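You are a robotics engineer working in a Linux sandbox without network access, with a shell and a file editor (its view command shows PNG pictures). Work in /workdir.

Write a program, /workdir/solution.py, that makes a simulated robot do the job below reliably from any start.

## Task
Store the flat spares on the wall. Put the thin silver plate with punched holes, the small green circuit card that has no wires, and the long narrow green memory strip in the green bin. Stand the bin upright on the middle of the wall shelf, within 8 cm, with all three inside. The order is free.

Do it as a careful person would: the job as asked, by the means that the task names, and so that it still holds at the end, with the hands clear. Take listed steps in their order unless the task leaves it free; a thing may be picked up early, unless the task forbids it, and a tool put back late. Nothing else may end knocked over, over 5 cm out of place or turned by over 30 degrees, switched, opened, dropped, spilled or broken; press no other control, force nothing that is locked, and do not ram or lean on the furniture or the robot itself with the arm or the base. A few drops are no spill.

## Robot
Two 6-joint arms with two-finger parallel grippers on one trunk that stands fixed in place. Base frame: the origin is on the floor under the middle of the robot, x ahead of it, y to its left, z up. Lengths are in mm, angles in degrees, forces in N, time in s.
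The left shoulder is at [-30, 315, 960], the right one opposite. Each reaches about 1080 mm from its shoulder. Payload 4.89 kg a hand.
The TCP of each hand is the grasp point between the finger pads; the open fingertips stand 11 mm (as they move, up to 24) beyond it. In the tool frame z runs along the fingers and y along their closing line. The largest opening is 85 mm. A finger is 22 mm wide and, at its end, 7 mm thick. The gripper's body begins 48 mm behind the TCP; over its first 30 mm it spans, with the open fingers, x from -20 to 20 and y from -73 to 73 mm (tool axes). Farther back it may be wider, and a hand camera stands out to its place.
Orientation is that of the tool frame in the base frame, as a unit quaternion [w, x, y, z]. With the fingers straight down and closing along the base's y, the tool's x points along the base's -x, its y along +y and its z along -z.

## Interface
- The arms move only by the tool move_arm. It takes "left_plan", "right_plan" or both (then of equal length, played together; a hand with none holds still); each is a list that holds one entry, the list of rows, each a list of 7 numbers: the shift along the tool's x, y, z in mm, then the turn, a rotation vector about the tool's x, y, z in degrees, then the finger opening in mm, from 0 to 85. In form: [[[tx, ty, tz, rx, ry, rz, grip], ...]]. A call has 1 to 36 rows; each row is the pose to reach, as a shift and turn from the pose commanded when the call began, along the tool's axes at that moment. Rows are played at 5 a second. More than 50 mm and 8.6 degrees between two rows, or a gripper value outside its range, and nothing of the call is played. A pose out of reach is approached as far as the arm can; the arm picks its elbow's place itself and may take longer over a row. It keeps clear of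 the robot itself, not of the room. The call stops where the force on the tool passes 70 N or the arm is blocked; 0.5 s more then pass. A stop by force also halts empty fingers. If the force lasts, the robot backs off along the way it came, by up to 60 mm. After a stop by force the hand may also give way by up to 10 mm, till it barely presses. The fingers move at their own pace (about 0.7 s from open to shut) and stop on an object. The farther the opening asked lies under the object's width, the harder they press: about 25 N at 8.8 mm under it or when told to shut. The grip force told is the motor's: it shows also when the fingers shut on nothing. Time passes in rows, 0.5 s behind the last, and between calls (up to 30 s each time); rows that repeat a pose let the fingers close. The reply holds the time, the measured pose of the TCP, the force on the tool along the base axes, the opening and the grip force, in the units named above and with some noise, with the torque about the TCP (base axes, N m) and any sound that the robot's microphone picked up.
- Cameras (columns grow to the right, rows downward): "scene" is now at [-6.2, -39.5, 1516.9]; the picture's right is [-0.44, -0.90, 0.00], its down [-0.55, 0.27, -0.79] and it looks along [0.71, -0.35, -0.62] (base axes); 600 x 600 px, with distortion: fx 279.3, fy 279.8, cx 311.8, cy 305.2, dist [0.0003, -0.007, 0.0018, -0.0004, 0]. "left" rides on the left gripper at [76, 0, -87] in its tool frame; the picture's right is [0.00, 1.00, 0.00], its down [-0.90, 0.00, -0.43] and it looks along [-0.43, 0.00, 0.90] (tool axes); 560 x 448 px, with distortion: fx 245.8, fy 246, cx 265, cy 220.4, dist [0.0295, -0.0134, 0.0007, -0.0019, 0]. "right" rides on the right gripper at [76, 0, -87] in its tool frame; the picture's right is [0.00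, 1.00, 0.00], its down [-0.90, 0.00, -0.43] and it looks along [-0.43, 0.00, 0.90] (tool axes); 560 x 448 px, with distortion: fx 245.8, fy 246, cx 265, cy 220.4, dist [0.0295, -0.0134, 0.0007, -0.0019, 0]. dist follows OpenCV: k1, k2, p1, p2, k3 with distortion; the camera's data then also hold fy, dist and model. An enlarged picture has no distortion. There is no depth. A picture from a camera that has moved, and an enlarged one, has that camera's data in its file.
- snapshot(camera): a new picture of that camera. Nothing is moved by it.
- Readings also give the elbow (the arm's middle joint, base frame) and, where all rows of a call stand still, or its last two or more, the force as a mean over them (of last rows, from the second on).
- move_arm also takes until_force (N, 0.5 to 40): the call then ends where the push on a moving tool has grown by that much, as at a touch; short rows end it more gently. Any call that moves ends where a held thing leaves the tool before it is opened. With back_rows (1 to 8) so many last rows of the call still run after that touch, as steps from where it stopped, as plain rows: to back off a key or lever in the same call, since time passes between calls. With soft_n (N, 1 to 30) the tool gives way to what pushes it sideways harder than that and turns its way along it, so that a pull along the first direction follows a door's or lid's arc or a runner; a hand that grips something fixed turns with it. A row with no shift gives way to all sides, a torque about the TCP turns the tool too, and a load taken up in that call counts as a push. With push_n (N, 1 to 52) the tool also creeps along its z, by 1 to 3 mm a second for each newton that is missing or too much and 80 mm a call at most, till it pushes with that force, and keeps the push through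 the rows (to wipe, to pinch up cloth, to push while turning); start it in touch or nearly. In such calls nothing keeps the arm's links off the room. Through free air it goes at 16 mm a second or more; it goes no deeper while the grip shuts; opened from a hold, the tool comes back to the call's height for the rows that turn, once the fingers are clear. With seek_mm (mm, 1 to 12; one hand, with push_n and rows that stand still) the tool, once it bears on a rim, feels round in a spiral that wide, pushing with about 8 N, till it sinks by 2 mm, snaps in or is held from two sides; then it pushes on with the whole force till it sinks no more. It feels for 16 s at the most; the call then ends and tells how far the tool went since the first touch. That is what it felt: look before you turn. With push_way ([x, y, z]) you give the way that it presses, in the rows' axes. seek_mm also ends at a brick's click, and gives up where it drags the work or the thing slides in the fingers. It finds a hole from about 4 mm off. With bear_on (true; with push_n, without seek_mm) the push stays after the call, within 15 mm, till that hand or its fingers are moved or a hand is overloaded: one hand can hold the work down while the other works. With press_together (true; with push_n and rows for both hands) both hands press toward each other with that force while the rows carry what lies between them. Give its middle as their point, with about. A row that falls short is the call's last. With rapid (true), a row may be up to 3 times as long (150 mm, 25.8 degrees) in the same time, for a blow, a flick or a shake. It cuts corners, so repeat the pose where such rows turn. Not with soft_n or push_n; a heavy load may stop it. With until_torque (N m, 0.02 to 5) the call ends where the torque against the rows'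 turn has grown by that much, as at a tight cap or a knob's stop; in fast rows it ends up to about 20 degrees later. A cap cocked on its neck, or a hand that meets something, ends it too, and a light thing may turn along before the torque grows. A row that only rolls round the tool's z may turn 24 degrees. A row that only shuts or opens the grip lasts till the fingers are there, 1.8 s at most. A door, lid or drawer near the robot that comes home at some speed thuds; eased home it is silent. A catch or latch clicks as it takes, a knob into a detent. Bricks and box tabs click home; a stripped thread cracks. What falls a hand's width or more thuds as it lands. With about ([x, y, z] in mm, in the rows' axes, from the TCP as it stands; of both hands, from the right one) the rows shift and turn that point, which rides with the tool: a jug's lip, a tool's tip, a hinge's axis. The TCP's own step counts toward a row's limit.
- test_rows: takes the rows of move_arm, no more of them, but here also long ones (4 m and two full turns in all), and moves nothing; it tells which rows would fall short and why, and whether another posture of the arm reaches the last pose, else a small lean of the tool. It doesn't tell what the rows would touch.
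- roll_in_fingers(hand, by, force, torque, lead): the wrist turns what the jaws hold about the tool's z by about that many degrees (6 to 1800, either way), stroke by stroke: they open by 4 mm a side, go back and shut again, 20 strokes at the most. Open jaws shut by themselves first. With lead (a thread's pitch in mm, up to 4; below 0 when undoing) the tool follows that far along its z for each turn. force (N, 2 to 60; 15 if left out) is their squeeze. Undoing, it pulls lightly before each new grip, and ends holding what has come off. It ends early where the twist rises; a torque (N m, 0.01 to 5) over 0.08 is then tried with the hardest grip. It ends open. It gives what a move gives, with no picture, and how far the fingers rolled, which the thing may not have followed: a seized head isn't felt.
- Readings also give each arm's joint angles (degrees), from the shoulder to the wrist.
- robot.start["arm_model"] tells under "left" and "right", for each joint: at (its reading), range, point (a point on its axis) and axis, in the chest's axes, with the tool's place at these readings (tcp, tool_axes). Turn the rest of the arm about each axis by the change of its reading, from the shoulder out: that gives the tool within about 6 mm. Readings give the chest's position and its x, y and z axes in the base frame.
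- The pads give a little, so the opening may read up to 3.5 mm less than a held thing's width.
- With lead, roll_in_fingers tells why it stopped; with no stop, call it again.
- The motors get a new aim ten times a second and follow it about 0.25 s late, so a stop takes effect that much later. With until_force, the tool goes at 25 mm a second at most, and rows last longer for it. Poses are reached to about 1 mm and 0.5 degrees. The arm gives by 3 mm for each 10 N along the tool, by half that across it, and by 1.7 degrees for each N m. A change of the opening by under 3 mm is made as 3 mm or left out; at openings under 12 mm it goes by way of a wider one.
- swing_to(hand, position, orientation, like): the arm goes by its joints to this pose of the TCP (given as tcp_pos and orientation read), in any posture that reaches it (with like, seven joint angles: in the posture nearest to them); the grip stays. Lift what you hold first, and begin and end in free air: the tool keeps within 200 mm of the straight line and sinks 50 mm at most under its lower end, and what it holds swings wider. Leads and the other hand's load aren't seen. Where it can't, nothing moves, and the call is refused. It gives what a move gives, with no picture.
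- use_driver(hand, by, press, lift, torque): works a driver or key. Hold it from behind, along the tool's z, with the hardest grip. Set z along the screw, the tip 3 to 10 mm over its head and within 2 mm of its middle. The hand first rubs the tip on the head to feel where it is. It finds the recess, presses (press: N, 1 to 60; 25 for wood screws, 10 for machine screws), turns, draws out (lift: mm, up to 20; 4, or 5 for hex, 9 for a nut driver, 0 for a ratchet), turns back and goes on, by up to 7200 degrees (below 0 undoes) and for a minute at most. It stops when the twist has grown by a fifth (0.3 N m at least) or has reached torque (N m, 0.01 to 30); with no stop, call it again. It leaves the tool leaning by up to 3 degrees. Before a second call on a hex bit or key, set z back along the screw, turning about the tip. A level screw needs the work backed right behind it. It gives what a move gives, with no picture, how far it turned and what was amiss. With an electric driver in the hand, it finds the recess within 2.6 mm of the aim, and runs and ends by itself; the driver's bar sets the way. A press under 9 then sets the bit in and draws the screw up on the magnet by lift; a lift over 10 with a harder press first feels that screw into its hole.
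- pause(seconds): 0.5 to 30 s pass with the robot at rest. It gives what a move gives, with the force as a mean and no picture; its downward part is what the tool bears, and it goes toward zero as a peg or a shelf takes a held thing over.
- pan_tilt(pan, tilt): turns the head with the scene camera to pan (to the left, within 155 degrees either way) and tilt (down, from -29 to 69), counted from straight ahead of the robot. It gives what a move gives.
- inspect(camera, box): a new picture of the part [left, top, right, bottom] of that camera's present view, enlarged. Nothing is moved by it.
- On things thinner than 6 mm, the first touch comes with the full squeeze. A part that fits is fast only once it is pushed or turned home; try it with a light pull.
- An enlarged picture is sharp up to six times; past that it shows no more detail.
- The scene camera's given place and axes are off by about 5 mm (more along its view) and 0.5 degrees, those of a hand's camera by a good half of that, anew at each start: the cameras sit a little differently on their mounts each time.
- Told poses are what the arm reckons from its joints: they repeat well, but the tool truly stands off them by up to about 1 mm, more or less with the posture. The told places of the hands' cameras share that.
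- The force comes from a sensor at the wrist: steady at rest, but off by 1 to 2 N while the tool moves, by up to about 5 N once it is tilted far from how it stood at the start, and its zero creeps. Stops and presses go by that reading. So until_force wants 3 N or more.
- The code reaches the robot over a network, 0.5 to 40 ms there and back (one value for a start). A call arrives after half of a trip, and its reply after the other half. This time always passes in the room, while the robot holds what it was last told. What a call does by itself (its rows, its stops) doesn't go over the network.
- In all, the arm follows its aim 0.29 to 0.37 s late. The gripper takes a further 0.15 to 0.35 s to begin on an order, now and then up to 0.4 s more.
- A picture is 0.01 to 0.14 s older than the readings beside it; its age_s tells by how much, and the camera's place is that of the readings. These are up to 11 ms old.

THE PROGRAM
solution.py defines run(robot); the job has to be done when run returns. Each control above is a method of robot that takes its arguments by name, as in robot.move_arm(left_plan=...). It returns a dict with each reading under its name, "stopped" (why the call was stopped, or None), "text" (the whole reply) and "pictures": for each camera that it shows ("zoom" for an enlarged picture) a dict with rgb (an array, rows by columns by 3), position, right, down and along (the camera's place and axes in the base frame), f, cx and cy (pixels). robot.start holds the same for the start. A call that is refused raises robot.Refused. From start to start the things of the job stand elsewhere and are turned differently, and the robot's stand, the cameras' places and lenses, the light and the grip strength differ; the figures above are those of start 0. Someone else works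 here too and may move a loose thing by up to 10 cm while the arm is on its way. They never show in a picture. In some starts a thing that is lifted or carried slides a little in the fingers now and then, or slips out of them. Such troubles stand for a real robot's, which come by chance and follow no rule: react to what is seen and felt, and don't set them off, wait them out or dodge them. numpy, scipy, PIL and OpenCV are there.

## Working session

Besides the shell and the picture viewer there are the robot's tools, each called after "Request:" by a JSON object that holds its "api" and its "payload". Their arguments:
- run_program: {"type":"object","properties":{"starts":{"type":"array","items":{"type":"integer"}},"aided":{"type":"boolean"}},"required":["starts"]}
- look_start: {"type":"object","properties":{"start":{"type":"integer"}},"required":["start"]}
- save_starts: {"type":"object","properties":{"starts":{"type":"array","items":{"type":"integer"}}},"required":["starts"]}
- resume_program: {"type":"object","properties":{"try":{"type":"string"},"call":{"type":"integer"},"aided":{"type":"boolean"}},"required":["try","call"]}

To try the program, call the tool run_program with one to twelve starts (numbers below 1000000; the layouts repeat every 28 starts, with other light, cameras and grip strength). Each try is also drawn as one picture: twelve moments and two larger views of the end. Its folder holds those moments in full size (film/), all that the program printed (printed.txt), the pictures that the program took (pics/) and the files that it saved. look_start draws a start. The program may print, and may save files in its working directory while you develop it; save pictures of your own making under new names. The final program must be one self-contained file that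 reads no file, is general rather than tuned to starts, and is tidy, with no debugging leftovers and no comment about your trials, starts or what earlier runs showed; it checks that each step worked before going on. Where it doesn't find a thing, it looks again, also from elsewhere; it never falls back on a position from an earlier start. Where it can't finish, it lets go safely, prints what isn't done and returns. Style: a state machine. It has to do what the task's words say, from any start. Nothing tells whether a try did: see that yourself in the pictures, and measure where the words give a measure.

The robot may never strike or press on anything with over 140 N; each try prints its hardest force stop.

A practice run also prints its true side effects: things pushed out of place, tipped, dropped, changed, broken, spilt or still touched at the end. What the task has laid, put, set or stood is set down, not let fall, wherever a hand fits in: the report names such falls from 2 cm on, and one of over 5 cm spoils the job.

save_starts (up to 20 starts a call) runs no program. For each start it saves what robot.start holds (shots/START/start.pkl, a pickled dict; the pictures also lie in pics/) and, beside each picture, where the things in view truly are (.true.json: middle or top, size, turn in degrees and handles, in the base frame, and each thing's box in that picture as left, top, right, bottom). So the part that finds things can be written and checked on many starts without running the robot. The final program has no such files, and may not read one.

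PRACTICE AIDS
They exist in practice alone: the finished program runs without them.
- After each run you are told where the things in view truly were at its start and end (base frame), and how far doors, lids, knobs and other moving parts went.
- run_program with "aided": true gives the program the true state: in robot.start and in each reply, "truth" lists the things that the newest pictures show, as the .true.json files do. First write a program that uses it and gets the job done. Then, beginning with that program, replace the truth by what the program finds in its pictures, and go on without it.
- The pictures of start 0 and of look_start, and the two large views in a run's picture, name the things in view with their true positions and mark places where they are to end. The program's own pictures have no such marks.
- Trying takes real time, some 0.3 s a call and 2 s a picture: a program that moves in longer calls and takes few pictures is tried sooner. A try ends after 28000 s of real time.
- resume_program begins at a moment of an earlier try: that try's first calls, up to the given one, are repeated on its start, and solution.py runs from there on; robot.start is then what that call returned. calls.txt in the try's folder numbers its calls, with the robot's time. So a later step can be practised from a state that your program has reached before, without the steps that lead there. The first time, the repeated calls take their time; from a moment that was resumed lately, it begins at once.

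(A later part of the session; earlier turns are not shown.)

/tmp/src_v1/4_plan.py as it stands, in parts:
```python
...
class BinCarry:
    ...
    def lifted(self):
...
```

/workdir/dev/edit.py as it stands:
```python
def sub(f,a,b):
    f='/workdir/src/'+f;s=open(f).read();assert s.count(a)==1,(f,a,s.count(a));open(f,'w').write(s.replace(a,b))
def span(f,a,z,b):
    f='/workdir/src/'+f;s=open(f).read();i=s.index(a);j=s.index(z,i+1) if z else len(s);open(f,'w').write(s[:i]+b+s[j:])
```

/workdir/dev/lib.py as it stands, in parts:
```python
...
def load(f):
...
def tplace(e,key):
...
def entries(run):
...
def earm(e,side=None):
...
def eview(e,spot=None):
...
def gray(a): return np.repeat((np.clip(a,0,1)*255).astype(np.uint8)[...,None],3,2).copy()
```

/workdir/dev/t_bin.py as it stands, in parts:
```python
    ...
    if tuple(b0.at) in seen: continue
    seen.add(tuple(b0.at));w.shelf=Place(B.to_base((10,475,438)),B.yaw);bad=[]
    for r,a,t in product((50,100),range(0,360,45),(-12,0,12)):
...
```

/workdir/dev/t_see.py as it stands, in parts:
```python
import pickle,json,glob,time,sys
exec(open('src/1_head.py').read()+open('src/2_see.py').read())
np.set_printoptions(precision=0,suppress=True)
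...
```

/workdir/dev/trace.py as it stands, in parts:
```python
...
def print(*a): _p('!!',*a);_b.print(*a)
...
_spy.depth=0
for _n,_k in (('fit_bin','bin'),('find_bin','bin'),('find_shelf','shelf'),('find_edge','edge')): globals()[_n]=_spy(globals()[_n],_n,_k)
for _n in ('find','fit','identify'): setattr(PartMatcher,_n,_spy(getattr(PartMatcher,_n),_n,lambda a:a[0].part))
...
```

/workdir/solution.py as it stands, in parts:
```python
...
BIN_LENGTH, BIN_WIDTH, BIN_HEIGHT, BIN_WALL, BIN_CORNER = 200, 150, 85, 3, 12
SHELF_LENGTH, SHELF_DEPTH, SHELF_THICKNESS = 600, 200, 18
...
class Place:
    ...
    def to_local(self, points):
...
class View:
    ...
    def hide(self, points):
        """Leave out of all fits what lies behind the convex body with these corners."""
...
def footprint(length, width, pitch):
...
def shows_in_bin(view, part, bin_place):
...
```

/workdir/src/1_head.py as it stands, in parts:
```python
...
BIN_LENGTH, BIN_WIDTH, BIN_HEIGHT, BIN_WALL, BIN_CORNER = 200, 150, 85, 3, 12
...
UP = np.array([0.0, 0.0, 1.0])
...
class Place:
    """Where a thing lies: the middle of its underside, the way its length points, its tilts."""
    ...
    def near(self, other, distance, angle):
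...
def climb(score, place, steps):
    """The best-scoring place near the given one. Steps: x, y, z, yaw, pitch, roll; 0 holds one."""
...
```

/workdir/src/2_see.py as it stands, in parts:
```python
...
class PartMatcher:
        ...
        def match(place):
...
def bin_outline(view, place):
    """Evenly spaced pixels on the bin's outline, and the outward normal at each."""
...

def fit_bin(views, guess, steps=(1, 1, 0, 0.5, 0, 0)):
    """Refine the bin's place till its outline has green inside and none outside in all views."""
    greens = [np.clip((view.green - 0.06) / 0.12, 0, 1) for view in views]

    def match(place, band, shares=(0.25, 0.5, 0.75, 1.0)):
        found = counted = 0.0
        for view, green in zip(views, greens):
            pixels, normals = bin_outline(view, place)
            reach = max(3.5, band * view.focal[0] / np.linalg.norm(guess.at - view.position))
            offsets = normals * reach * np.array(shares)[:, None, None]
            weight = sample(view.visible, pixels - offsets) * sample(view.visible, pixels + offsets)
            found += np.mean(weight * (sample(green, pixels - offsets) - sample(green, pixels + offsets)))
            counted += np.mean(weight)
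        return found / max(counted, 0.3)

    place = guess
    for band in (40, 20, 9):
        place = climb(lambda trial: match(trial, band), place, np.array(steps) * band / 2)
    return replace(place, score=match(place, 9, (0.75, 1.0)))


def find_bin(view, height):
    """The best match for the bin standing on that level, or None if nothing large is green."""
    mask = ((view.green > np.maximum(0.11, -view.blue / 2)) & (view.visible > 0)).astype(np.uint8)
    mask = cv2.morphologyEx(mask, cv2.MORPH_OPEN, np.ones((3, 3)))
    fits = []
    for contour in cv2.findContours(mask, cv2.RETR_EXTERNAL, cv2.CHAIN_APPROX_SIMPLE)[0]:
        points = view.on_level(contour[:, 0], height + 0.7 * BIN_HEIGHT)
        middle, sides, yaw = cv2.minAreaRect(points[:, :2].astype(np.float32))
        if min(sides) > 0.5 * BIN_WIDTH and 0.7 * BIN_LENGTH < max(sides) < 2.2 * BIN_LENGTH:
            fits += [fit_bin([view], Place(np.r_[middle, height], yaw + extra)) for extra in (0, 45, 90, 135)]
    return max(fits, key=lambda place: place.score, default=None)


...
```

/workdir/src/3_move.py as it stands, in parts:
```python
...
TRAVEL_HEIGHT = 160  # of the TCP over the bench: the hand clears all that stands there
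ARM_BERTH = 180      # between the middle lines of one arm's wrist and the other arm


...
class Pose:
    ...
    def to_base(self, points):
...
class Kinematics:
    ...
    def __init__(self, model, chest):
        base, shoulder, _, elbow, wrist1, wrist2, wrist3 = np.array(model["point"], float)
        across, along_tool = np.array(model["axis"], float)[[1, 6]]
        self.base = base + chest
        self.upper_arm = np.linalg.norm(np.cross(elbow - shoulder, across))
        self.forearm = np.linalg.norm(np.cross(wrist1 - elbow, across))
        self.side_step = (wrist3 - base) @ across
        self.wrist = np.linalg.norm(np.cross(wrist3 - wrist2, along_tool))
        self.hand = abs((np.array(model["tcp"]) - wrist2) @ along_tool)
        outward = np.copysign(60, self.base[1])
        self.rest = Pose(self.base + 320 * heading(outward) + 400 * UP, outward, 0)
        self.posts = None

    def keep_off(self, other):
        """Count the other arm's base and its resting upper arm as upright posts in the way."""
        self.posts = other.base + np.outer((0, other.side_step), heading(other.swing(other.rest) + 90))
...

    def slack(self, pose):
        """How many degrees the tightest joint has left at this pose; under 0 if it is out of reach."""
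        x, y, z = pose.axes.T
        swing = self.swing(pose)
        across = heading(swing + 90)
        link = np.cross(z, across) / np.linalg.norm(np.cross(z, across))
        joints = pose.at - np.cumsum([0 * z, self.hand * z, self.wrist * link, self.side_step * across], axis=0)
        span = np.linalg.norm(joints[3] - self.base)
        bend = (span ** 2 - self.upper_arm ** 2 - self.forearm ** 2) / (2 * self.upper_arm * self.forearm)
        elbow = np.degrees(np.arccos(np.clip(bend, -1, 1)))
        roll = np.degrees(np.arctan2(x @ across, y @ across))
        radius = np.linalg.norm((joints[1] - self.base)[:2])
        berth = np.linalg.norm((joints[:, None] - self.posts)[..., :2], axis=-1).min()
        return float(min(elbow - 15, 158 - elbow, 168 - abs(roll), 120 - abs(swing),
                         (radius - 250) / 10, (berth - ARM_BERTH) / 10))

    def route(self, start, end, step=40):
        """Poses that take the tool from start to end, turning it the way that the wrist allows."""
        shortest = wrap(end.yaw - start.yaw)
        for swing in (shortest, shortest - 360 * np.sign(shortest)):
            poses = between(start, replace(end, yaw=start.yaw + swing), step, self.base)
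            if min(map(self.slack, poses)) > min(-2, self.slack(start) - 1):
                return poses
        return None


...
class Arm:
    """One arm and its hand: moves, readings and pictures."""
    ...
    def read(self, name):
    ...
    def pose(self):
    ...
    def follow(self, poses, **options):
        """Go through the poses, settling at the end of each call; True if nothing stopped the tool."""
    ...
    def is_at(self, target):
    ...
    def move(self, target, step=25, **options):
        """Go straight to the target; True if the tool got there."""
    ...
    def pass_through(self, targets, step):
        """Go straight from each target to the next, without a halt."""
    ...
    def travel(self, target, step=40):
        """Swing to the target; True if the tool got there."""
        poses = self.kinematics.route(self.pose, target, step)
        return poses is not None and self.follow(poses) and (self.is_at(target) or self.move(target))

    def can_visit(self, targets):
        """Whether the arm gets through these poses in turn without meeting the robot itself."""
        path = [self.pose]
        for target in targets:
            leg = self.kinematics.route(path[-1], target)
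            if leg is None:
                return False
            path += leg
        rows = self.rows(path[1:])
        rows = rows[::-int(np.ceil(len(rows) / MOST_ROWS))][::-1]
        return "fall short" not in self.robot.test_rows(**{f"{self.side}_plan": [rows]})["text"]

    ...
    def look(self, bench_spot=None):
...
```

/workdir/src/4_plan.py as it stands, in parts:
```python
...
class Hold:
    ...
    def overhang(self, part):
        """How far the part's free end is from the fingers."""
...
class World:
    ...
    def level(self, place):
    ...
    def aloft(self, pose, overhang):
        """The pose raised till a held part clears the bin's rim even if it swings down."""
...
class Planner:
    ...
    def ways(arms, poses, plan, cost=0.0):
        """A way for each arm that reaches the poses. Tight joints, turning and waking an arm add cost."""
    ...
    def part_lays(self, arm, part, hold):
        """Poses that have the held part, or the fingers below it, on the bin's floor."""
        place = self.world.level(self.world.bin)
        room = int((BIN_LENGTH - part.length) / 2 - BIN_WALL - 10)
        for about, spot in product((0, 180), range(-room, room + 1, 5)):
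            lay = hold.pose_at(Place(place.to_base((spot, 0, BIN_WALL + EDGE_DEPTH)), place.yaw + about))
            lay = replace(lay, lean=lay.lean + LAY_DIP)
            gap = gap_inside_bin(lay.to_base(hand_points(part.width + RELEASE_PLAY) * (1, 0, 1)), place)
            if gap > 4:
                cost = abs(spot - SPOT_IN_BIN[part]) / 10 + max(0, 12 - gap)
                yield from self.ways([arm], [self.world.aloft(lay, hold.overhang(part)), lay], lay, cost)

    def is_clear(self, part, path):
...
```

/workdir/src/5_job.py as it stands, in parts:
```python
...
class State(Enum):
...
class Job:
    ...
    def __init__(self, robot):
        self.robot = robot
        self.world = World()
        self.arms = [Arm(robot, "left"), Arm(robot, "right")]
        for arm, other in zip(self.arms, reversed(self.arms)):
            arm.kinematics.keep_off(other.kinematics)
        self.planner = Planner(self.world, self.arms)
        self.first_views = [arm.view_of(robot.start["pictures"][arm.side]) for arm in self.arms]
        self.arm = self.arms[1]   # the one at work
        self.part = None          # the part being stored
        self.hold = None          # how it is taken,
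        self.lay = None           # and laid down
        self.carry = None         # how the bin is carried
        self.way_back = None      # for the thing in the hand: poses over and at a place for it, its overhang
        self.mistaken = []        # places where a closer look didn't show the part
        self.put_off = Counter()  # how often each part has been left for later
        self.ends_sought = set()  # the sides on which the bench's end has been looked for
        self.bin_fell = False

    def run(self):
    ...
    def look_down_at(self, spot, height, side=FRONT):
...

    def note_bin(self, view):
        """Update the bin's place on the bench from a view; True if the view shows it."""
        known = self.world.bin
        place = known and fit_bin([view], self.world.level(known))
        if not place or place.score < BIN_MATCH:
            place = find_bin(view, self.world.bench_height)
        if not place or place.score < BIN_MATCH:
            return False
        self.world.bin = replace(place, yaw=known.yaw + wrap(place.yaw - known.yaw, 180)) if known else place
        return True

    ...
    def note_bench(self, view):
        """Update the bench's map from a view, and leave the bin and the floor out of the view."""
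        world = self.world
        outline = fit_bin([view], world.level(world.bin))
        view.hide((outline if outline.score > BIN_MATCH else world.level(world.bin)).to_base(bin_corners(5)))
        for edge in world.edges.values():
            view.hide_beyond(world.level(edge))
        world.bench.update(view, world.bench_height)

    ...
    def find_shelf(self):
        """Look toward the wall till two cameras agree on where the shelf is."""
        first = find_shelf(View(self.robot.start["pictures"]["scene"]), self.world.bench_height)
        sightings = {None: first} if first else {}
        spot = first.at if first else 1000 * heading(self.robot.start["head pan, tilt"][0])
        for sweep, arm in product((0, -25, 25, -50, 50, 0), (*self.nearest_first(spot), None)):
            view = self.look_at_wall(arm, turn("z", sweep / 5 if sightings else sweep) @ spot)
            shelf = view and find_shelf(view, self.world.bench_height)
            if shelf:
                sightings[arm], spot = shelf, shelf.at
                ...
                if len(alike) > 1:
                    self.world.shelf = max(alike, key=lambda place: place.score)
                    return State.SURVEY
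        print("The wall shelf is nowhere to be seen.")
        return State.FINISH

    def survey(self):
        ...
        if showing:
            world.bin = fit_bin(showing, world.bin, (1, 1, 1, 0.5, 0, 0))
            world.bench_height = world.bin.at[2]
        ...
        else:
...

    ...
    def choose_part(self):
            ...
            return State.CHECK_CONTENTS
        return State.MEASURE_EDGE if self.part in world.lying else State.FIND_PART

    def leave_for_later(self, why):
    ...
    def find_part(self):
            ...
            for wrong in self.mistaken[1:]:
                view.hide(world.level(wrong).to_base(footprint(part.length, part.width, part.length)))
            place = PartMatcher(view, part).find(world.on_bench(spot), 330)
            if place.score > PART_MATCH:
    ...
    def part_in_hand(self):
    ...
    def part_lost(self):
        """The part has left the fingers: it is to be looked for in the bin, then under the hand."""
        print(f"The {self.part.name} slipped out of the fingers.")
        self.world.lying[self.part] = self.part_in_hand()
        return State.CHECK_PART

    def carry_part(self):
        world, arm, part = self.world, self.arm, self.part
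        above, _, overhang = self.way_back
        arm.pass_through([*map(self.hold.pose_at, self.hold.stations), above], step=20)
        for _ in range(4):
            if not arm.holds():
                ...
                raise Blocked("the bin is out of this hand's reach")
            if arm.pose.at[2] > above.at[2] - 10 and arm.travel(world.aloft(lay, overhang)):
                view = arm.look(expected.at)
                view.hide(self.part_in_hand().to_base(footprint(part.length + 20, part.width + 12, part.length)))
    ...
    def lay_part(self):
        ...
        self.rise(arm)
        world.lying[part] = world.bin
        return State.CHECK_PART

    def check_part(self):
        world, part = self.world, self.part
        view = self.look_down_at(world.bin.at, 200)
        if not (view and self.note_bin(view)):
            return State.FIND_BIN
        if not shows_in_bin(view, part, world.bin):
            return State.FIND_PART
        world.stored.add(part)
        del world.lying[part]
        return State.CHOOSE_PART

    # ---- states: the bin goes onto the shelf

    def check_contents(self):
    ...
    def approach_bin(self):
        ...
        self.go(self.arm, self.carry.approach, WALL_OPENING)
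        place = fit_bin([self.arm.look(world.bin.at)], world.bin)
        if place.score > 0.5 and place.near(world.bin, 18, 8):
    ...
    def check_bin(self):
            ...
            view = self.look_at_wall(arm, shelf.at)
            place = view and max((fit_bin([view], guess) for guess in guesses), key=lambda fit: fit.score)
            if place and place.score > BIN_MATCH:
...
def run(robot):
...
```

```bash
cd /workdir && grep -n "didn't get through" -B12 runs/026_start135/trace.txt | grep -v "fit_bin" | cut -c1-210 | sed -n '1,24p;44,70p'; grep -n "stopped" runs/026_start135/trace.txt | grep -v touch | cut -c1-220
```

```text
689-== measure_edge circuit card cpu 97
690-     409 t713.8 l n15 [244.7, 65.6, 1012.2] F[-0.1, 0.0, 1.2] w85.2/0.0
691-     410 snapshot #107
692-    find_edge  [272.3, -175.6, 759.7] yaw -90.5 score 0.19 stretch [-355.0, 140.0]
693-== approach_part circuit card cpu 97
694-     412 t718.1 l n14 [708.1, 223.7, 917.5] F[-1.0, 0.3, 1.2] w85.2/0.1
695-     413 snapshot #108
697-    fit circuit card [708.5, 213.8, 777.2] yaw 89.2 score 0.38
698-    identify circuit card none
699-== find_part circuit card cpu 98
700-     415 t720.1 l n20 [709.4, 227.2, 939.5] F[-0.8, 0.1, 1.4] w85.2/0.0 the left wrist leant on something, up to 27 N stops so far: 1 stopped in row 6 (left hand): the arm was blocked; the commanded pose is
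701:!! FIND_PART: the left hand didn't get through
--
809-== measure_edge circuit card cpu 114
810-     475 t816.1 l n15 [247.4, 64.9, 1008.6] F[-0.2, -0.5, 2.3] w85.2/0.1 stops so far: 1
811-     476 snapshot #128
812-    find_edge  [273.8, -175.6, 759.7] yaw -90.3 score 0.17 stretch [-350.0, 140.0]
813-== approach_part circuit card cpu 114
814-     478 t820.4 l n14 [707.3, 224.5, 920.2] F[0.2, 0.1, 0.6] w85.2/0.0 stops so far: 1
815-     479 snapshot #129
817-    fit circuit card [708.9, 213.7, 777.0] yaw 89.1 score 0.38
818-    identify circuit card none
819-== find_part circuit card cpu 115
820-     481 t822.4 l n20 [708.6, 228.7, 941.2] F[0.2, 0.1, 1.0] w85.2/0.1 the left wrist leant on something, up to 38 N stops so far: 2 stopped in row 6 (left hand): the arm was blocked (hand on something outs
1305-== approach_part circuit card cpu 205
1306-     748 t1271.4 l n14 [707.0, 224.5, 919.7] F[-0.2, -0.1, 1.3] w85.2/0.1 stops so far: 3
1307-     749 snapshot #215
1309-    fit circuit card [708.7, 213.7, 777.0] yaw 88.8 score 0.37
1310-    identify circuit card none
1311-== find_part circuit card cpu 206
1312-     751 t1273.4 l n20 [699.6, 224.5, 943.3] F[1.4, 0.7, 0.9] w85.2/0.1 the left wrist leant on something, up to 165 N hardest press of base, trunk or arm so far: 150 N stops so far: 4 stopped in row 6 (le
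1313:!! FIND_PART: the left hand didn't get through
1314-== recover circuit card cpu 206
1315-== find_bin circuit card cpu 206
1316-     753 t1275.1 l n13 [686.9, 220.0, 945.6] F[0.1, -0.4, 1.9] w85.2/0.1 the left wrist leant on something, up to 66 N hardest press of base, trunk or arm so far: 150 N stops so far: 5 stopped in row 2 (le
1317:!! FIND_BIN: the left hand didn't get through
51:     27 t63.6 l n6 [373.7, 226.3, 783.5] F[0.4, 0.5, 3.2] w48.0/14.6 stopped in row 4 (left hand): the held thing left the tool; the commanded p
198:     122 t249.6 r n20 [310.3, -495.8, 785.4] F[-1.2, 0.3, 1.7] w48.0/0.1 stopped in row 6 (right hand): the held thing left the tool; the commanded 
700:     415 t720.1 l n20 [709.4, 227.2, 939.5] F[-0.8, 0.1, 1.4] w85.2/0.0 the left wrist leant on something, up to 27 N stops so far: 1 stopped in row 6 (left hand): the arm was blocked; the commanded pose is no
820:     481 t822.4 l n20 [708.6, 228.7, 941.2] F[0.2, 0.1, 1.0] w85.2/0.1 the left wrist leant on something, up to 38 N stops so far: 2 stopped in row 6 (left hand): the arm was blocked (hand on something outsid
1192:     685 t1169.2 l n20 [709.0, 229.0, 942.8] F[0.7, -0.7, 3.0] w85.2/0.0 the left wrist leant on something, up to 55 N stops so far: 3 stopped in row 6 (left hand): the arm was blocked (hand on something outsid
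1312:     751 t1273.4 l n20 [699.6, 224.5, 943.3] F[1.4, 0.7, 0.9] w85.2/0.1 the left wrist leant on something, up to 165 N hardest press of base, trunk or arm so far: 150 N stops so far: 4 stopped in row 6 (left hand): 
1316:     753 t1275.1 l n13 [686.9, 220.0, 945.6] F[0.1, -0.4, 1.9] w85.2/0.1 the left wrist leant on something, up to 66 N hardest press of base, trunk or arm so far: 150 N stops so far: 5 stopped in row 2 (left hand): 
```

```bash
cd /workdir && cp -r src /tmp/src_v5 && python3 - <<'EOF'
import glob,re,numpy as np
A=[];B=[];C=[]
for f in sorted(glob.glob('runs/02[03-6]_*/trace.txt')):
    t=open(f).read()
    z=[float(x) for x in re.findall(r'identify silver plate \[[-\d.]+, [-\d.]+, ([\d.]+)\]',t)]
    A.append(z[0]-760)
    C+=[float(x)-760 for x in re.findall(r'identify \w+ \w+ \[[-\d.]+, [-\d.]+, ([\d.]+)\]',t)]
    s=t[t.index('== survey'):t.index('pan_tilt',t.index('== survey'))]
    B.append(float(re.findall(r'fit_bin  \[[-\d.]+, [-\d.]+, ([\d.]+)\]',s)[-1])-760)
for X in (A,B,C): print(len(X),np.round(np.percentile(X,[0,5,25,50,75,95,100]),1),np.std(X).round(1))
EOF
```

```text
56 [-5.5 -3.7 -0.7  2.1  5.   7.5 10.5] 3.6
56 [-18.9 -15.4 -11.8  -6.5  -2.7   5.9   7.1] 6.2
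508 [-15.2  -7.   -2.    0.5   3.5   7.5  13.8] 4.4
```

```bash
cd /workdir && cat > /tmp/e3.py <<'EOF'
exec(open('/workdir/dev/edit.py').read())
# --- bin fit with a free scale
sub('2_see.py','''def fit_bin(views, guess, steps=(1, 1, 0, 0.5, 0, 0)):
    """Refine the bin's place till its outline has green inside and none outside in all views."""
    greens = [np.clip((view.green - 0.06) / 0.12, 0, 1) for view in views]
''','''def fit_bin_outline(views, guess):
    """Refine the bin's place till its outline has green inside and none outside in all views.

    A camera may misjudge distance by a few hundredths, so in the end the height is let go that far.
    """
    greens = [np.clip((view.green - 0.06) / 0.12, 0, 1) for view in views]
    leeway = 10 + 0.04 * abs(views[0].position[2] - guess.at[2])
''')
sub('2_see.py','''        return found / max(counted, 0.3)

    place = guess
    for band in (40, 20, 9):
        place = climb(lambda trial: match(trial, band), place, np.array(steps) * band / 2)
    return replace(place, score=match(place, 9, (0.75, 1.0)))
''','''        return found / max(counted, 0.3) - max(0, abs(place.at[2] - guess.at[2]) / leeway - 1)

    place = guess
    for band, rise in ((40, 0), (20, 0), (9, 6)):
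        place = climb(lambda trial: match(trial, band), place, (band / 2, band / 2, rise, band / 4, 0, 0))
    return replace(place, score=match(place, 9, (0.75, 1.0)))


def fit_bin(view, guess):
    """The bin's place near a guess, on the level of the guess."""
    place = fit_bin_outline([view], guess)
    sight = place.at + BIN_HEIGHT / 2 * UP - view.position
    return replace(place, at=place.at + sight * (guess.at[2] - place.at[2]) / sight[2])
''')
sub('2_see.py','fit_bin([view], Place(','fit_bin(view, Place(')
sub('5_job.py','fit_bin([view], self.world.level(known))','fit_bin(view, self.world.level(known))')
sub('5_job.py','outline = fit_bin([view], world.level(world.bin))','outline = fit_bin_outline([view], world.level(world.bin))')
sub('5_job.py','fit_bin(showing, world.bin, (1, 1, 1, 0.5, 0, 0))','fit_bin_outline(showing, world.bin)')
sub('5_job.py','fit_bin([self.arm.look(world.bin.at)], world.bin)','fit_bin(self.arm.look(world.bin.at), world.bin)')
sub('5_job.py','fit_bin([view], guess)','fit_bin(view, guess)')
EOF
python3 /tmp/e3.py && grep -n "fit_bin" src/*.py | cut -c1-150 && cat > dev/t_binfit.py <<'EOF'
exec(open('/workdir/dev/lib.py').read())
from multiprocessing import Pool
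from collections import defaultdict
def one(run):
    s=int(run.split('start')[1])%28;T={}
    for c in ['scene','left','right']:
        for t in json.load(open(f'/workdir/shots/{s}/pics/000_{c}.true.json'))['things']: T.setdefault(t['name'],t)
    b=tplace(dict(truth=T),'bin');out=[]
    for e in entries(run):
        st=e['state'].split()[0]
        if st in('check_part','carry_part','check_contents','approach_bin'):
            v=eview(e,b.at);f=fit_bin(v,Place(b.at+(4,-3,0),b.yaw+1))
            out.append((st,f.score,np.linalg.norm(f.at-b.at),run[-12:],e['n']))
            if st=='approach_bin': break
    return out
cv2.setNumThreads(1);D=defaultdict(list)
with Pool(2) as p:
    for o in p.imap(one,sorted(sum((glob.glob(f'/workdir/runs/{g}_*') for g in sys.argv[1:]),[]))):
        for x in o: D[x[0]].append(x[1:])
for k,v in D.items():
    print(k,len(v),'score',np.percentile([x[0]*100 for x in v],[0,5,50]),'err',np.percentile([x[1] for x in v],[50,95,100]),[(round(x[0],2),*x[2:]) for x in sorted(v)[:3]])
EOF
python3 dev/t_binfit.py 024 025 026
```

```text
src/2_see.py:196:def fit_bin_outline(views, guess):
src/2_see.py:221:def fit_bin(view, guess):
src/2_see.py:223:    place = fit_bin_outline([view], guess)
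src/2_see.py:237:            fits += [fit_bin(view, Place(np.r_[middle, height], yaw + extra)) for extra in (0, 45, 90, 135)]
src/5_job.py:163:        place = known and fit_bin(view, self.world.level(known))
src/5_job.py:182:        outline = fit_bin_outline([view], world.level(world.bin))
src/5_job.py:212:            world.bin = fit_bin_outline(showing, world.bin)
src/5_job.py:472:        place = fit_bin(self.arm.look(world.bin.at), world.bin)
src/5_job.py:522:            place = view and max((fit_bin(view, guess) for guess in guesses), key=lambda fit: fit.score)
carry_part 112 score [27.9 67.3 81.4] err [ 2.4  6.9 34. ] [(np.float32(0.28), '026_start135', 154), (np.float32(0.37), '026_start135', 145), (np.float32(0.39), '026_start135', 148)]
check_part 115 score [89.3 95.9 97.8] err [2.3 4.5 4.9] [(np.float32(0.89), '024_start127', 53), (np.float32(0.93), '024_start127', 104), (np.float32(0.95), '024_start130', 80)]
check_contents 35 score [94.9 96.2 97.7] err [2.3 5.  5.3] [(np.float32(0.95), '024_start117', 115), (np.float32(0.96), '26_start1006', 116), (np.float32(0.96), '025_start126', 118)]
approach_bin 35 score [84.6 85.6 94.8] err [ 3.2 10.8 12.5] [(np.float32(0.85), '024_start112', 119), (np.float32(0.85), '26_start1003', 693), (np.float32(0.86), '025_start120', 143)]
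```

```bash
cd /workdir && grep -n "isn't under" -B28 runs/026_start135/trace.txt | cut -c1-140 | head -16; cat > /tmp/v1.py <<'EOF'
exec(open('/workdir/dev/lib.py').read())
rows=[]
for run,n in (('runs/026_start135',145),('runs/026_start135',154)):
    e=[e for e in entries(run) if e['n']==n][0]
    b=Place(np.array([430,-170,760.]),90)
    v=eview(e,b.at)
    im=cv2.imread(e['file']+'.png')
    g=gray(v.green/0.4+0.25);g[v.visible==0]//=2
    for p in bin_outline(v,b)[0][::4]: cv2.circle(g,tuple(int(x) for x in p),1,(0,0,255),-1)
    rows.append(np.hstack([im,g]))
cv2.imwrite('/tmp/v1.png',cv2.resize(np.vstack(rows),None,fx=0.8,fy=0.8,interpolation=cv2.INTER_AREA))
EOF
python3 /tmp/v1.py; grep -h -A5 "== carry_part" runs/02[456]_*/trace.txt | grep fit_bin | awk '{print $NF}' | sort -n | head -12 | tr '\n' ' '
```

```text
215-     136 t277.3 r n2 [257.5, -436.2, 919.2] F[-0.3, -0.1, 0.8] w85.2/0.1
216-     137 snapshot #27
217-    find_edge  [274.8, -175.6, 759.8] yaw -90.3 score 0.25 stretch [-60.0, 370.0]
218-    fit_bin  [430.3, -126.3, 759.8] yaw 94.0 score 0.06
219-    fit circuit card [290.7, -437.9, 745.9] yaw 180.5 score 0.77
220-    identify circuit card [290.5, -438.1, 745.9] yaw 180.7 score 0.86
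221-== grip_part circuit card cpu 30
222-     139 t279.5 r n2 [255.8, -438.6, 920.7] F[-1.2, 0.0, 0.7] w71.2/0.0
223-     140 t286.7 r n9 [256.2, -438.4, 763.3] F[-0.8, 0.2, 0.9] w71.2/0.1
224-     141 t289.0 r n3 [256.2, -438.4, 763.4] F[-0.4, 0.0, 1.1] w55.2/15.9
225-== carry_part circuit card cpu 30
226-     142 t292.9 r n16 [342.3, -438.3, 952.4] F[-0.5, 0.5, 0.4] w55.2/15.5
227-     144 t296.2 r n13 [436.0, -90.3, 953.1] F[-0.6, 0.3, -0.7] w54.8/15.7
228-     145 snapshot #28
229-    fit_bin  [429.6, -163.8, 759.8] yaw 90.9 score 0.23
230-    find_bin  none
0.23 0.69 0.72 0.79 0.80 0.81 0.82 0.82 0.83 0.83 0.86 0.86 
```

View /tmp/v1.png

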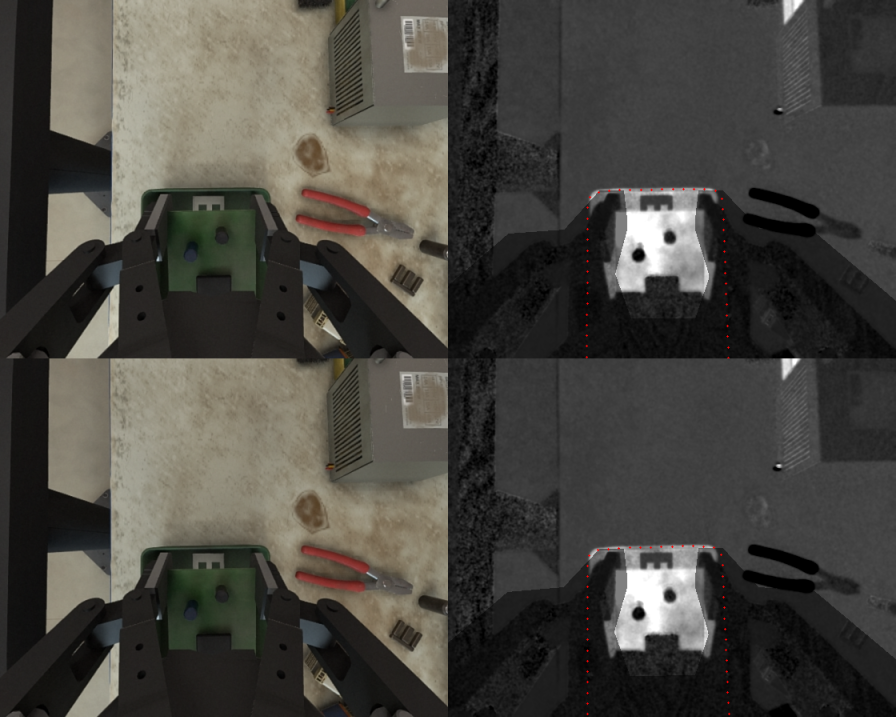

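```bash
cd /workdir && cat > /tmp/e4.py <<'EOF'
exec(open('/workdir/dev/edit.py').read())
# --- look at the bin from over its middle
sub('4_plan.py','''                yield from self.ways([arm], [self.world.aloft(lay, hold.overhang(part)), lay], lay, cost)
''','''                above = [self.world.aloft(pose, hold.overhang(part)) for pose in (replace(lay, at=place.at), lay)]
                yield from self.ways([arm], [*above, lay], lay, cost)
''')
sub('5_job.py','''            if arm.pose.at[2] > above.at[2] - 10 and arm.travel(world.aloft(lay, overhang)):
''','''            over_middle = world.aloft(replace(lay, at=expected.at), overhang)
            if arm.pose.at[2] > above.at[2] - 10 and arm.travel(over_middle):
''')
# --- the wrist keeps off the shelf on every route
sub('3_move.py','''ARM_BERTH = 180      # between the middle lines of one arm's wrist and the other arm
''','''ARM_BERTH = 180      # from the middle line of an arm's wrist to that of the other arm,
SHELF_BERTH = 105    # and to the shelf
''')
sub('3_move.py','''        self.posts = None

''','''        self.posts = None
        self.shelf = None

''')
sub('3_move.py','''    def slack(self, pose):
        """How many degrees the tightest joint has left at this pose; under 0 if it is out of reach."""
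''','''    def shelf_berth(self, points):
        """The least distance of the points from the shelf, as if it ran all along the wall and down to the floor."""
        if self.shelf is None:
            return np.inf
        _, inward, above = self.shelf.to_local(points).T
        return np.maximum(-inward - SHELF_DEPTH / 2, above).min()

    def slack(self, pose):
        """The least that a pose has to spare, in degrees of a joint or cm of berth; under 0 if it won't do."""
''')
sub('3_move.py','''        return float(min(elbow - 15, 158 - elbow, 168 - abs(roll), 120 - abs(swing),
                         (radius - 250) / 10, (berth - ARM_BERTH) / 10))
''','''        shelf_berth = self.shelf_berth([joints[:2].mean(axis=0), *joints[1:]])
        return float(min(elbow - 15, 158 - elbow, 168 - abs(roll), 120 - abs(swing),
                         min(radius - 250, berth - ARM_BERTH, shelf_berth - SHELF_BERTH) / 10))
''')
sub('3_move.py','''        """Swing to the target; True if the tool got there."""
        poses = self.kinematics.route(self.pose, target, step)
        return poses is not None and self.follow(poses) and (self.is_at(target) or self.move(target))
''','''        """Swing to the target; True if the tool got there. If it is stopped, it backs off a little."""
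        start = self.pose
        poses = self.kinematics.route(start, target, step)
        if poses and self.follow(poses):
            return self.is_at(target) or self.move(target)
        if poses:
            self.follow(self.kinematics.route(self.pose, start, 15)[:3])
        return False
''')
sub('3_move.py','''        """Poses that take the tool from start to end, turning it the way that the wrist allows."""
''','''        """Poses that take the tool from start to end, turning it the way that the wrist allows; or none."""
''')
sub('3_move.py','''                return poses
        return None
''','''                return poses
        return []
''')
sub('3_move.py','''            if leg is None:
''','''            if not leg:
''')
sub('5_job.py','''                    self.world.shelf = max(alike, key=lambda place: place.score)
''','''                    self.note_shelf(max(alike, key=lambda place: place.score))
''')
sub('5_job.py','''    def note_bin(self, view):
''','''    def note_shelf(self, shelf):
        self.world.shelf = shelf
        for arm in self.arms:
            arm.kinematics.shelf = shelf

    def note_bin(self, view):
''')
# --- a part whose place is unknown is looked for in the bin as well
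sub('5_job.py','''        return State.MEASURE_EDGE if self.part in world.lying else State.FIND_PART
''','''        if self.part in world.lying:
            return State.MEASURE_EDGE
        return State.CHECK_PART if self.part in self.lifted else State.FIND_PART
''')
sub('5_job.py','''        self.put_off = Counter()  # how often''','''        self.lifted = set()       # the parts that have been off the bench
        self.put_off = Counter()  # how often''')
sub('5_job.py','''        """The part has left the fingers: it is to be looked for in the bin, then under the hand."""
        print(f"The {self.part.name} slipped out of the fingers.")
        self.world.lying[self.part] = self.part_in_hand()
        return State.CHECK_PART
''','''        """The part has left the fingers: it is to be looked for under the hand, be that bench or bin."""
        print(f"The {self.part.name} slipped out of the fingers.")
        place = self.world.lying[self.part] = self.part_in_hand()
        return State.CHECK_PART if np.linalg.norm((place.at - self.world.bin.at)[:2]) < BIN_LENGTH else State.FIND_PART
''')
sub('5_job.py','''        above, _, overhang = self.way_back
        arm.pass_through(''','''        above, _, overhang = self.way_back
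        self.lifted.add(part)
        arm.pass_through(''')
sub('5_job.py','''        world.lying[part] = world.bin
        return State.CHECK_PART
''','''        del world.lying[part]
        return State.CHECK_PART
''')
span('5_job.py','    def check_part(self):','    # ---- states: the bin goes','''    def check_part(self):
        world, part, bin_seen = self.world, self.part, False
        for height in (200, 250):
            view = self.look_down_at(world.bin.at, height)
            if view and self.note_bin(view):
                bin_seen = True
                if shows_in_bin(view, part, world.bin):
                    world.stored.add(part)
                    world.lying.pop(part, None)
                    return State.CHOOSE_PART
        return State.FIND_PART if bin_seen else State.FIND_BIN

''')
sub('5_job.py','''                view.hide(world.level(wrong).to_base(footprint(part.length, part.width, part.length)))
''','''                view.hide(world.level(wrong).to_base(footprint(part.length + 40, part.width + 40, part.length)))
''')
EOF
python3 /tmp/e4.py && sed -i "s/for _n,_k in (('fit_bin','bin'),/for _n,_k in (('fit_bin','bin'),('fit_bin_outline','bin'),/" dev/trace.py && ./build.sh final && python3 dev/lint.py solution.py; ./build.sh; python3 dev/t_bin.py; python3 dev/t_plan.py 0 1 > /tmp/plan.txt; grep -c SLIDE /tmp/plan.txt; grep NONE /tmp/plan.txt; grep -n "find circuit" runs/026_start135/trace.txt | awk '$NF>0.62' | cut -c1-100 | sed -n 1,14p
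```

```text
1634 solution.py
long []
1699 solution.py
0 [ 608. -353.  760.] []
1 [ 430. -170.  760.] []
2 [ 380. -220.  760.] []
9 [ 608. -354.  760.] []
12 [ 380. -120.  760.] []
17 [430. -70. 760.] []
9
15 | plate shift l c7 l25 t-39 d121 >r l0 0.8s | strip NONE 2.3s |  card shift r c11 l25 t-75 d119 >r l0 0.7s | bin r c1 l-40
22:    find circuit card [713.9, 236.3, 741.1] yaw 181.3 score 0.64
23:    find circuit card [314.8, -569.2, 741.1] yaw 180.4 score 0.83
359:    find circuit card [693.6, 237.3, 759.7] yaw 8.7 score 0.63
376:    find circuit card [707.5, 221.5, 759.7] yaw 273.5 score 0.80
393:    find circuit card [662.1, 221.7, 759.7] yaw 270.1 score 0.84
438:    find circuit card [729.7, 245.3, 759.7] yaw 353.9 score 0.86
688:    find circuit card [708.1, 221.1, 759.7] yaw 273.6 score 0.79
746:    find circuit card [694.0, 237.6, 759.7] yaw 8.2 score 0.63
808:    find circuit card [707.6, 221.7, 759.7] yaw 273.9 score 0.80
866:    find circuit card [693.1, 237.3, 759.7] yaw 9.0 score 0.63
911:    find circuit card [693.6, 237.3, 759.7] yaw 9.0 score 0.63
929:    find circuit card [707.7, 221.2, 759.7] yaw 272.9 score 0.80
1180:    find circuit card [707.5, 221.7, 759.7] yaw 273.1 score 0.80
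1238:    find circuit card [693.6, 237.6, 759.7] yaw 8.1 score 0.63
```

```bash
cd /workdir && python3 - <<'EOF'
for f in ('dev/t_plan.py','dev/t_bin.py'):
    s=open(f).read()
    s=s.replace("w.shelf=Place(","w.shelf=arms[0].kinematics.shelf=arms[1].kinematics.shelf=Place(")
    open(f,'w').write(s)
EOF
python3 dev/t_bin.py; python3 dev/t_plan.py 0 1 > /tmp/plan2.txt; grep -c SLIDE /tmp/plan2.txt; grep NONE /tmp/plan2.txt; diff <(sed -E 's/ [0-9.]+s//g' /tmp/plan.txt) <(sed -E 's/ [0-9.]+s//g' /tmp/plan2.txt) | head -12
cat > /tmp/k.py <<'EOF'
exec(open('/workdir/dev/lib.py').read())
class R: start=pickle.load(open('/workdir/shots/23/start.pkl','rb'))
arms=[Arm(R,'left'),Arm(R,'right')];k=arms[0].kinematics;k.keep_off(arms[1].kinematics)
print(k.hand,k.wrist,k.side_step)
k.shelf=Place(np.array([900,-180,1198.]),-90)
for e in entries('runs/026_start135'):
    if e['n'] in (413,749): p=earm(e).pose;print(p,k.slack(p))
EOF
python3 /tmp/k.py
```

```text
0 [ 608. -353.  760.] []
1 [ 430. -170.  760.] []
2 [ 380. -220.  760.] []
9 [ 608. -354.  760.] []
12 [ 380. -120.  760.] []
17 [430. -70. 760.] []
9
15 | plate shift l c7 l25 t-39 d121 >r l0 1.0s | strip NONE 2.6s |  card shift r c11 l25 t-75 d119 >r l0 0.7s | bin r c2 l-40
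2c2
< 1 | plate shift r c4 l25 t-4 d100 >l l0 | strip shift r c19 l25 t37 d23 >r l20 |  card shift r c15 l25 t-83 d241 >r l0 | bin r c2 l-45
---
> 1 | plate shift r c4 l25 t-4 d100 >l l0 | strip shift r c19 l25 t37 d23 >r l20 |  card shift r c15 l25 t-83 d241 >r l0 | bin r c3 l-45
4,8c4,8
< 3 | plate shift l c12 l25 t-70 d220 >l l0 | strip shift r c15 l25 t74 d246 >r l0 |  card shift r c22 l25 t112 d375 >r l0 | bin r c2 l-45
< 4 | plate shift l c8 l25 t57 d121 >l l0 | strip shift r c18 l25 t-37 d89 >r l20 |  card shift r c18 l25 t177 d123 >r l0 | bin r c2 l-45
< 5 | plate shift r c8 l25 t-63 d100 >r l0 | strip shift r c14 l25 t-89 d209 >r l0 |  card shift r c20 l15 t51 d359 >r l0 | bin r c2 l-45
< 6 | plate shift l c8 l25 t-45 d142 >l l0 | strip shift r c12 l25 t-23 d203 >r l0 |  card shift r c14 l25 t15 d301 >r l0 | bin r c2 l-45
< 7 | plate shift r c8 l25 t-38 d140 >r l0 | strip shift r c17 l25 t27 d307 >r l0 |  card shift r c16 l25 t-67 d308 >r l0 | bin r c2 l-45
---
> 3 | plate shift l c12 l25 t-70 d220 >l l0 | strip shift r c15 l25 t74 d246 >r l0 |  card shift r c22 l25 t112 d375 >r l0 | bin r c3 l-45
242.05230999999998 99.95544542114251 -134.01271
Pose(at=array([708.1, 223.7, 917.5]), yaw=-86.58943234077324, lean=25.016935019006212) -1.9189479869218133
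Pose(at=array([707. , 224.5, 919.7]), yaw=-86.44849901520722, lean=24.93481437379981) -1.832131571852841
```

```bash
cd /workdir && cat > /tmp/ab.py <<'EOF'
exec(open('/workdir/dev/lib.py').read())
R=[];ims=[]
for run in sorted(glob.glob('runs/02[3-6]_*')):
    s=int(run.split('start')[1])%28;T={}
    for c in ['scene','left','right']:
        for t in json.load(open(f'/workdir/shots/{s}/pics/000_{c}.true.json'))['things']: T.setdefault(t['name'],t)
    b=tplace(dict(truth=T),'bin')
    for e in entries(run):
        st=e['state'].split()[0]
        if st=='check_contents': k=fit_bin(eview(e,b.at),b)
        if st=='approach_bin':
            v=eview(e,b.at);f=fit_bin(v,k);g=fit_bin_outline([v],k)
            R.append([*k.to_local(f.at)[:2],*k.to_local(g.at),f.yaw-k.yaw,f.score*100])
            if len(ims)<2 and np.linalg.norm(f.at-k.at)>9:
                im=cv2.imread(e['file']+'.png')
                for p in bin_outline(v,g)[0][::4]: cv2.circle(im,tuple(int(x) for x in p),1,(0,0,255),-1)
                ims.append(im)
            break
print(np.percentile(R,[0,5,50,95,100],axis=0))
cv2.imwrite('/tmp/v1.png',np.hstack(ims))
EOF
python3 /tmp/ab.py
for k in "identify silver" "identify memory" "identify circuit"; do grep -h -B1 "$k.*score" runs/02[456]_*/trace.txt | grep "$k" | awk '{print $NF}' | sort -n | head -5 | tr '\n' ' '; echo -n " marks: "; grep -h -B1 "$k.*score" runs/02[456]_*/trace.txt | grep "^    fit " | awk '{print $NF}' | sort -n | head -5 | tr '\n' ' ';  echo " $k"; done;  grep -h -B1 "identify.*none" runs/02[456]_*/trace.txt | grep "^    fit " | awk '{print $NF, $3}' | sort -rn | head -8 | tr '\n' ' '
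```

```text
[[ -2.2 -11.1  -4.5  -9.8  -4.6  -0.9  82. ]
 [ -2.   -3.4  -2.3  -6.1  -3.9  -0.8  84.6]
 [  0.1   1.2  -0.9   0.   -1.2   0.4  95. ]
 [  3.3   5.1   1.3   4.4   2.4   1.1  98. ]
 [  3.9   9.5   2.4   6.2   3.7   1.5  98.3]]
0.79 0.79 0.80 0.80 0.80  marks: 0.75 0.75 0.75 0.75 0.75  identify silver
0.84 0.84 0.84 0.85 0.85  marks: 0.70 0.70 0.71 0.71 0.72  identify memory
0.85 0.85 0.86 0.86 0.86  marks: 0.73 0.73 0.73 0.73 0.74  identify circuit
0.47 strip 0.44 strip 0.44 strip 0.43 strip 0.43 strip 0.43 strip 0.42 strip 0.42 strip 
```

```bash
cd /workdir && cat > /tmp/e5.py <<'EOF'
exec(open('/workdir/dev/edit.py').read())
sub('5_job.py','''        place = fit_bin(self.arm.look(world.bin.at), world.bin)
        if place.score > 0.5 and place.near(world.bin, 18, 8):
''','''        place = fit_bin_outline([self.arm.look(world.bin.at)], world.bin)
        if place.score > 0.5 and place.near(world.bin, 20, 8):
''')
EOF
python3 /tmp/e5.py; ./build.sh; grep -n "== grip_bin" -A45 runs/026_start1000/trace.txt | grep -v "fit_bin" | cut -c1-170 | head -36; python3 - <<'EOF'
exec(open('/workdir/dev/lib.py').read())
fs=[e['file']+'.png' for e in entries('runs/026_start1000') if e['state'].startswith(('check_contents','find_bin','check_bin'))]
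print(fs)
import subprocess;subprocess.run(['python3','dev/mont.py','/tmp/m1.png','3','420',fs[0],fs[5],fs[-1]])
EOF
```

```text
1699 solution.py
194:== grip_bin  cpu 25
195-     119 t252.1 r n5 [426.8, -71.7, 829.6] F[0.6, -0.8, 0.1] w31.7/0.0
196-     120 t253.9 r n3 [426.6, -71.6, 829.7] F[1.7, -0.8, 0.8] w2.9/26.0
197-== carry_bin  cpu 25
198-     121 t255.5 r n17 [427.4, -71.4, 969.8] F[1.0, -0.6, -0.4] w0.0/24.5 stopped in row 5 (right hand): the held thing left the tool; the commanded 
199-!! The bin slipped out of the fingers.
200-     122 t257.3 r n3 [427.3, -71.5, 969.9] F[1.2, -0.6, -0.2] w32.0/0.1
201-     123 t259.0 r n5 [370.5, -71.8, 1026.6] F[0.5, -0.7, -0.1] w32.0/0.1
202-== check_bin  cpu 25
203-     125 t262.4 r n14 [522.7, -285.2, 1450.7] F[1.3, -1.2, 0.1] w85.3/0.1
204-     126 snapshot #23
208-     127 t266.2 r n15 [219.7, -696.6, 1360.8] F[0.3, -0.3, -0.9] w85.3/0.0
209-     129 t270.5 l n18 [449.3, 139.4, 1449.4] F[-0.3, -0.7, -1.2] w85.3/0.0
210-     130 snapshot #24
214-     131 t274.9 l n18 [220.9, 696.8, 1358.3] F[-0.3, -0.9, -0.1] w85.3/0.1
215-     132 pan_tilt #24
216-     133 snapshot #25
220-== find_bin  cpu 26
221-     135 t280.9 r n20 [513.0, -181.8, 1040.1] F[0.5, -0.5, 0.1] w85.3/0.1
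222-     136 snapshot #26
224-== choose_part  cpu 26
225-== check_contents  cpu 26
226-     138 t282.2 r n3 [459.0, -167.7, 1040.0] F[1.0, -1.2, -1.4] w85.3/0.0
227-     139 snapshot #27
229-    find memory strip [427.5, -219.2, 765.9] yaw 90.8 score 0.52
230-    find circuit card [428.4, -146.3, 765.9] yaw 270.3 score 0.71
231-    fit circuit card [428.0, -147.5, 788.0] yaw 269.7 score 0.75
232-    find silver plate [474.2, -181.2, 765.9] yaw 259.7 score 0.36
234-    fit memory strip [594.6, -279.7, 748.6] yaw 67.5 score 0.12
235-    identify memory strip none
236-    fit silver plate [645.6, -145.6, 766.7] yaw 337.2 score 0.19
237-    identify silver plate none
238-     141 t285.8 r n3 [502.3, -181.2, 1040.0] F[0.0, -0.9, -1.0] w85.3/0.1
239-     142 snapshot #28
--
283:== grip_bin  cpu 37
['runs/026_start1000/pics/141_right.png', 'runs/026_start1000/pics/154_right.png', 'runs/026_start1000/pics/158_left.png', 'runs/026_start1000/pics/162_scene.png', 'runs/026_start1000/pics/165_right.png', 'runs/026_start1000/pics/168_right.png', 'runs/026_start1000/pics/171_right.png', 'runs/026_start1000/pics/175_right.png', 'runs/026_start1000/pics/178_right.png', 'runs/026_start1000/pics/194_right.png']
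```

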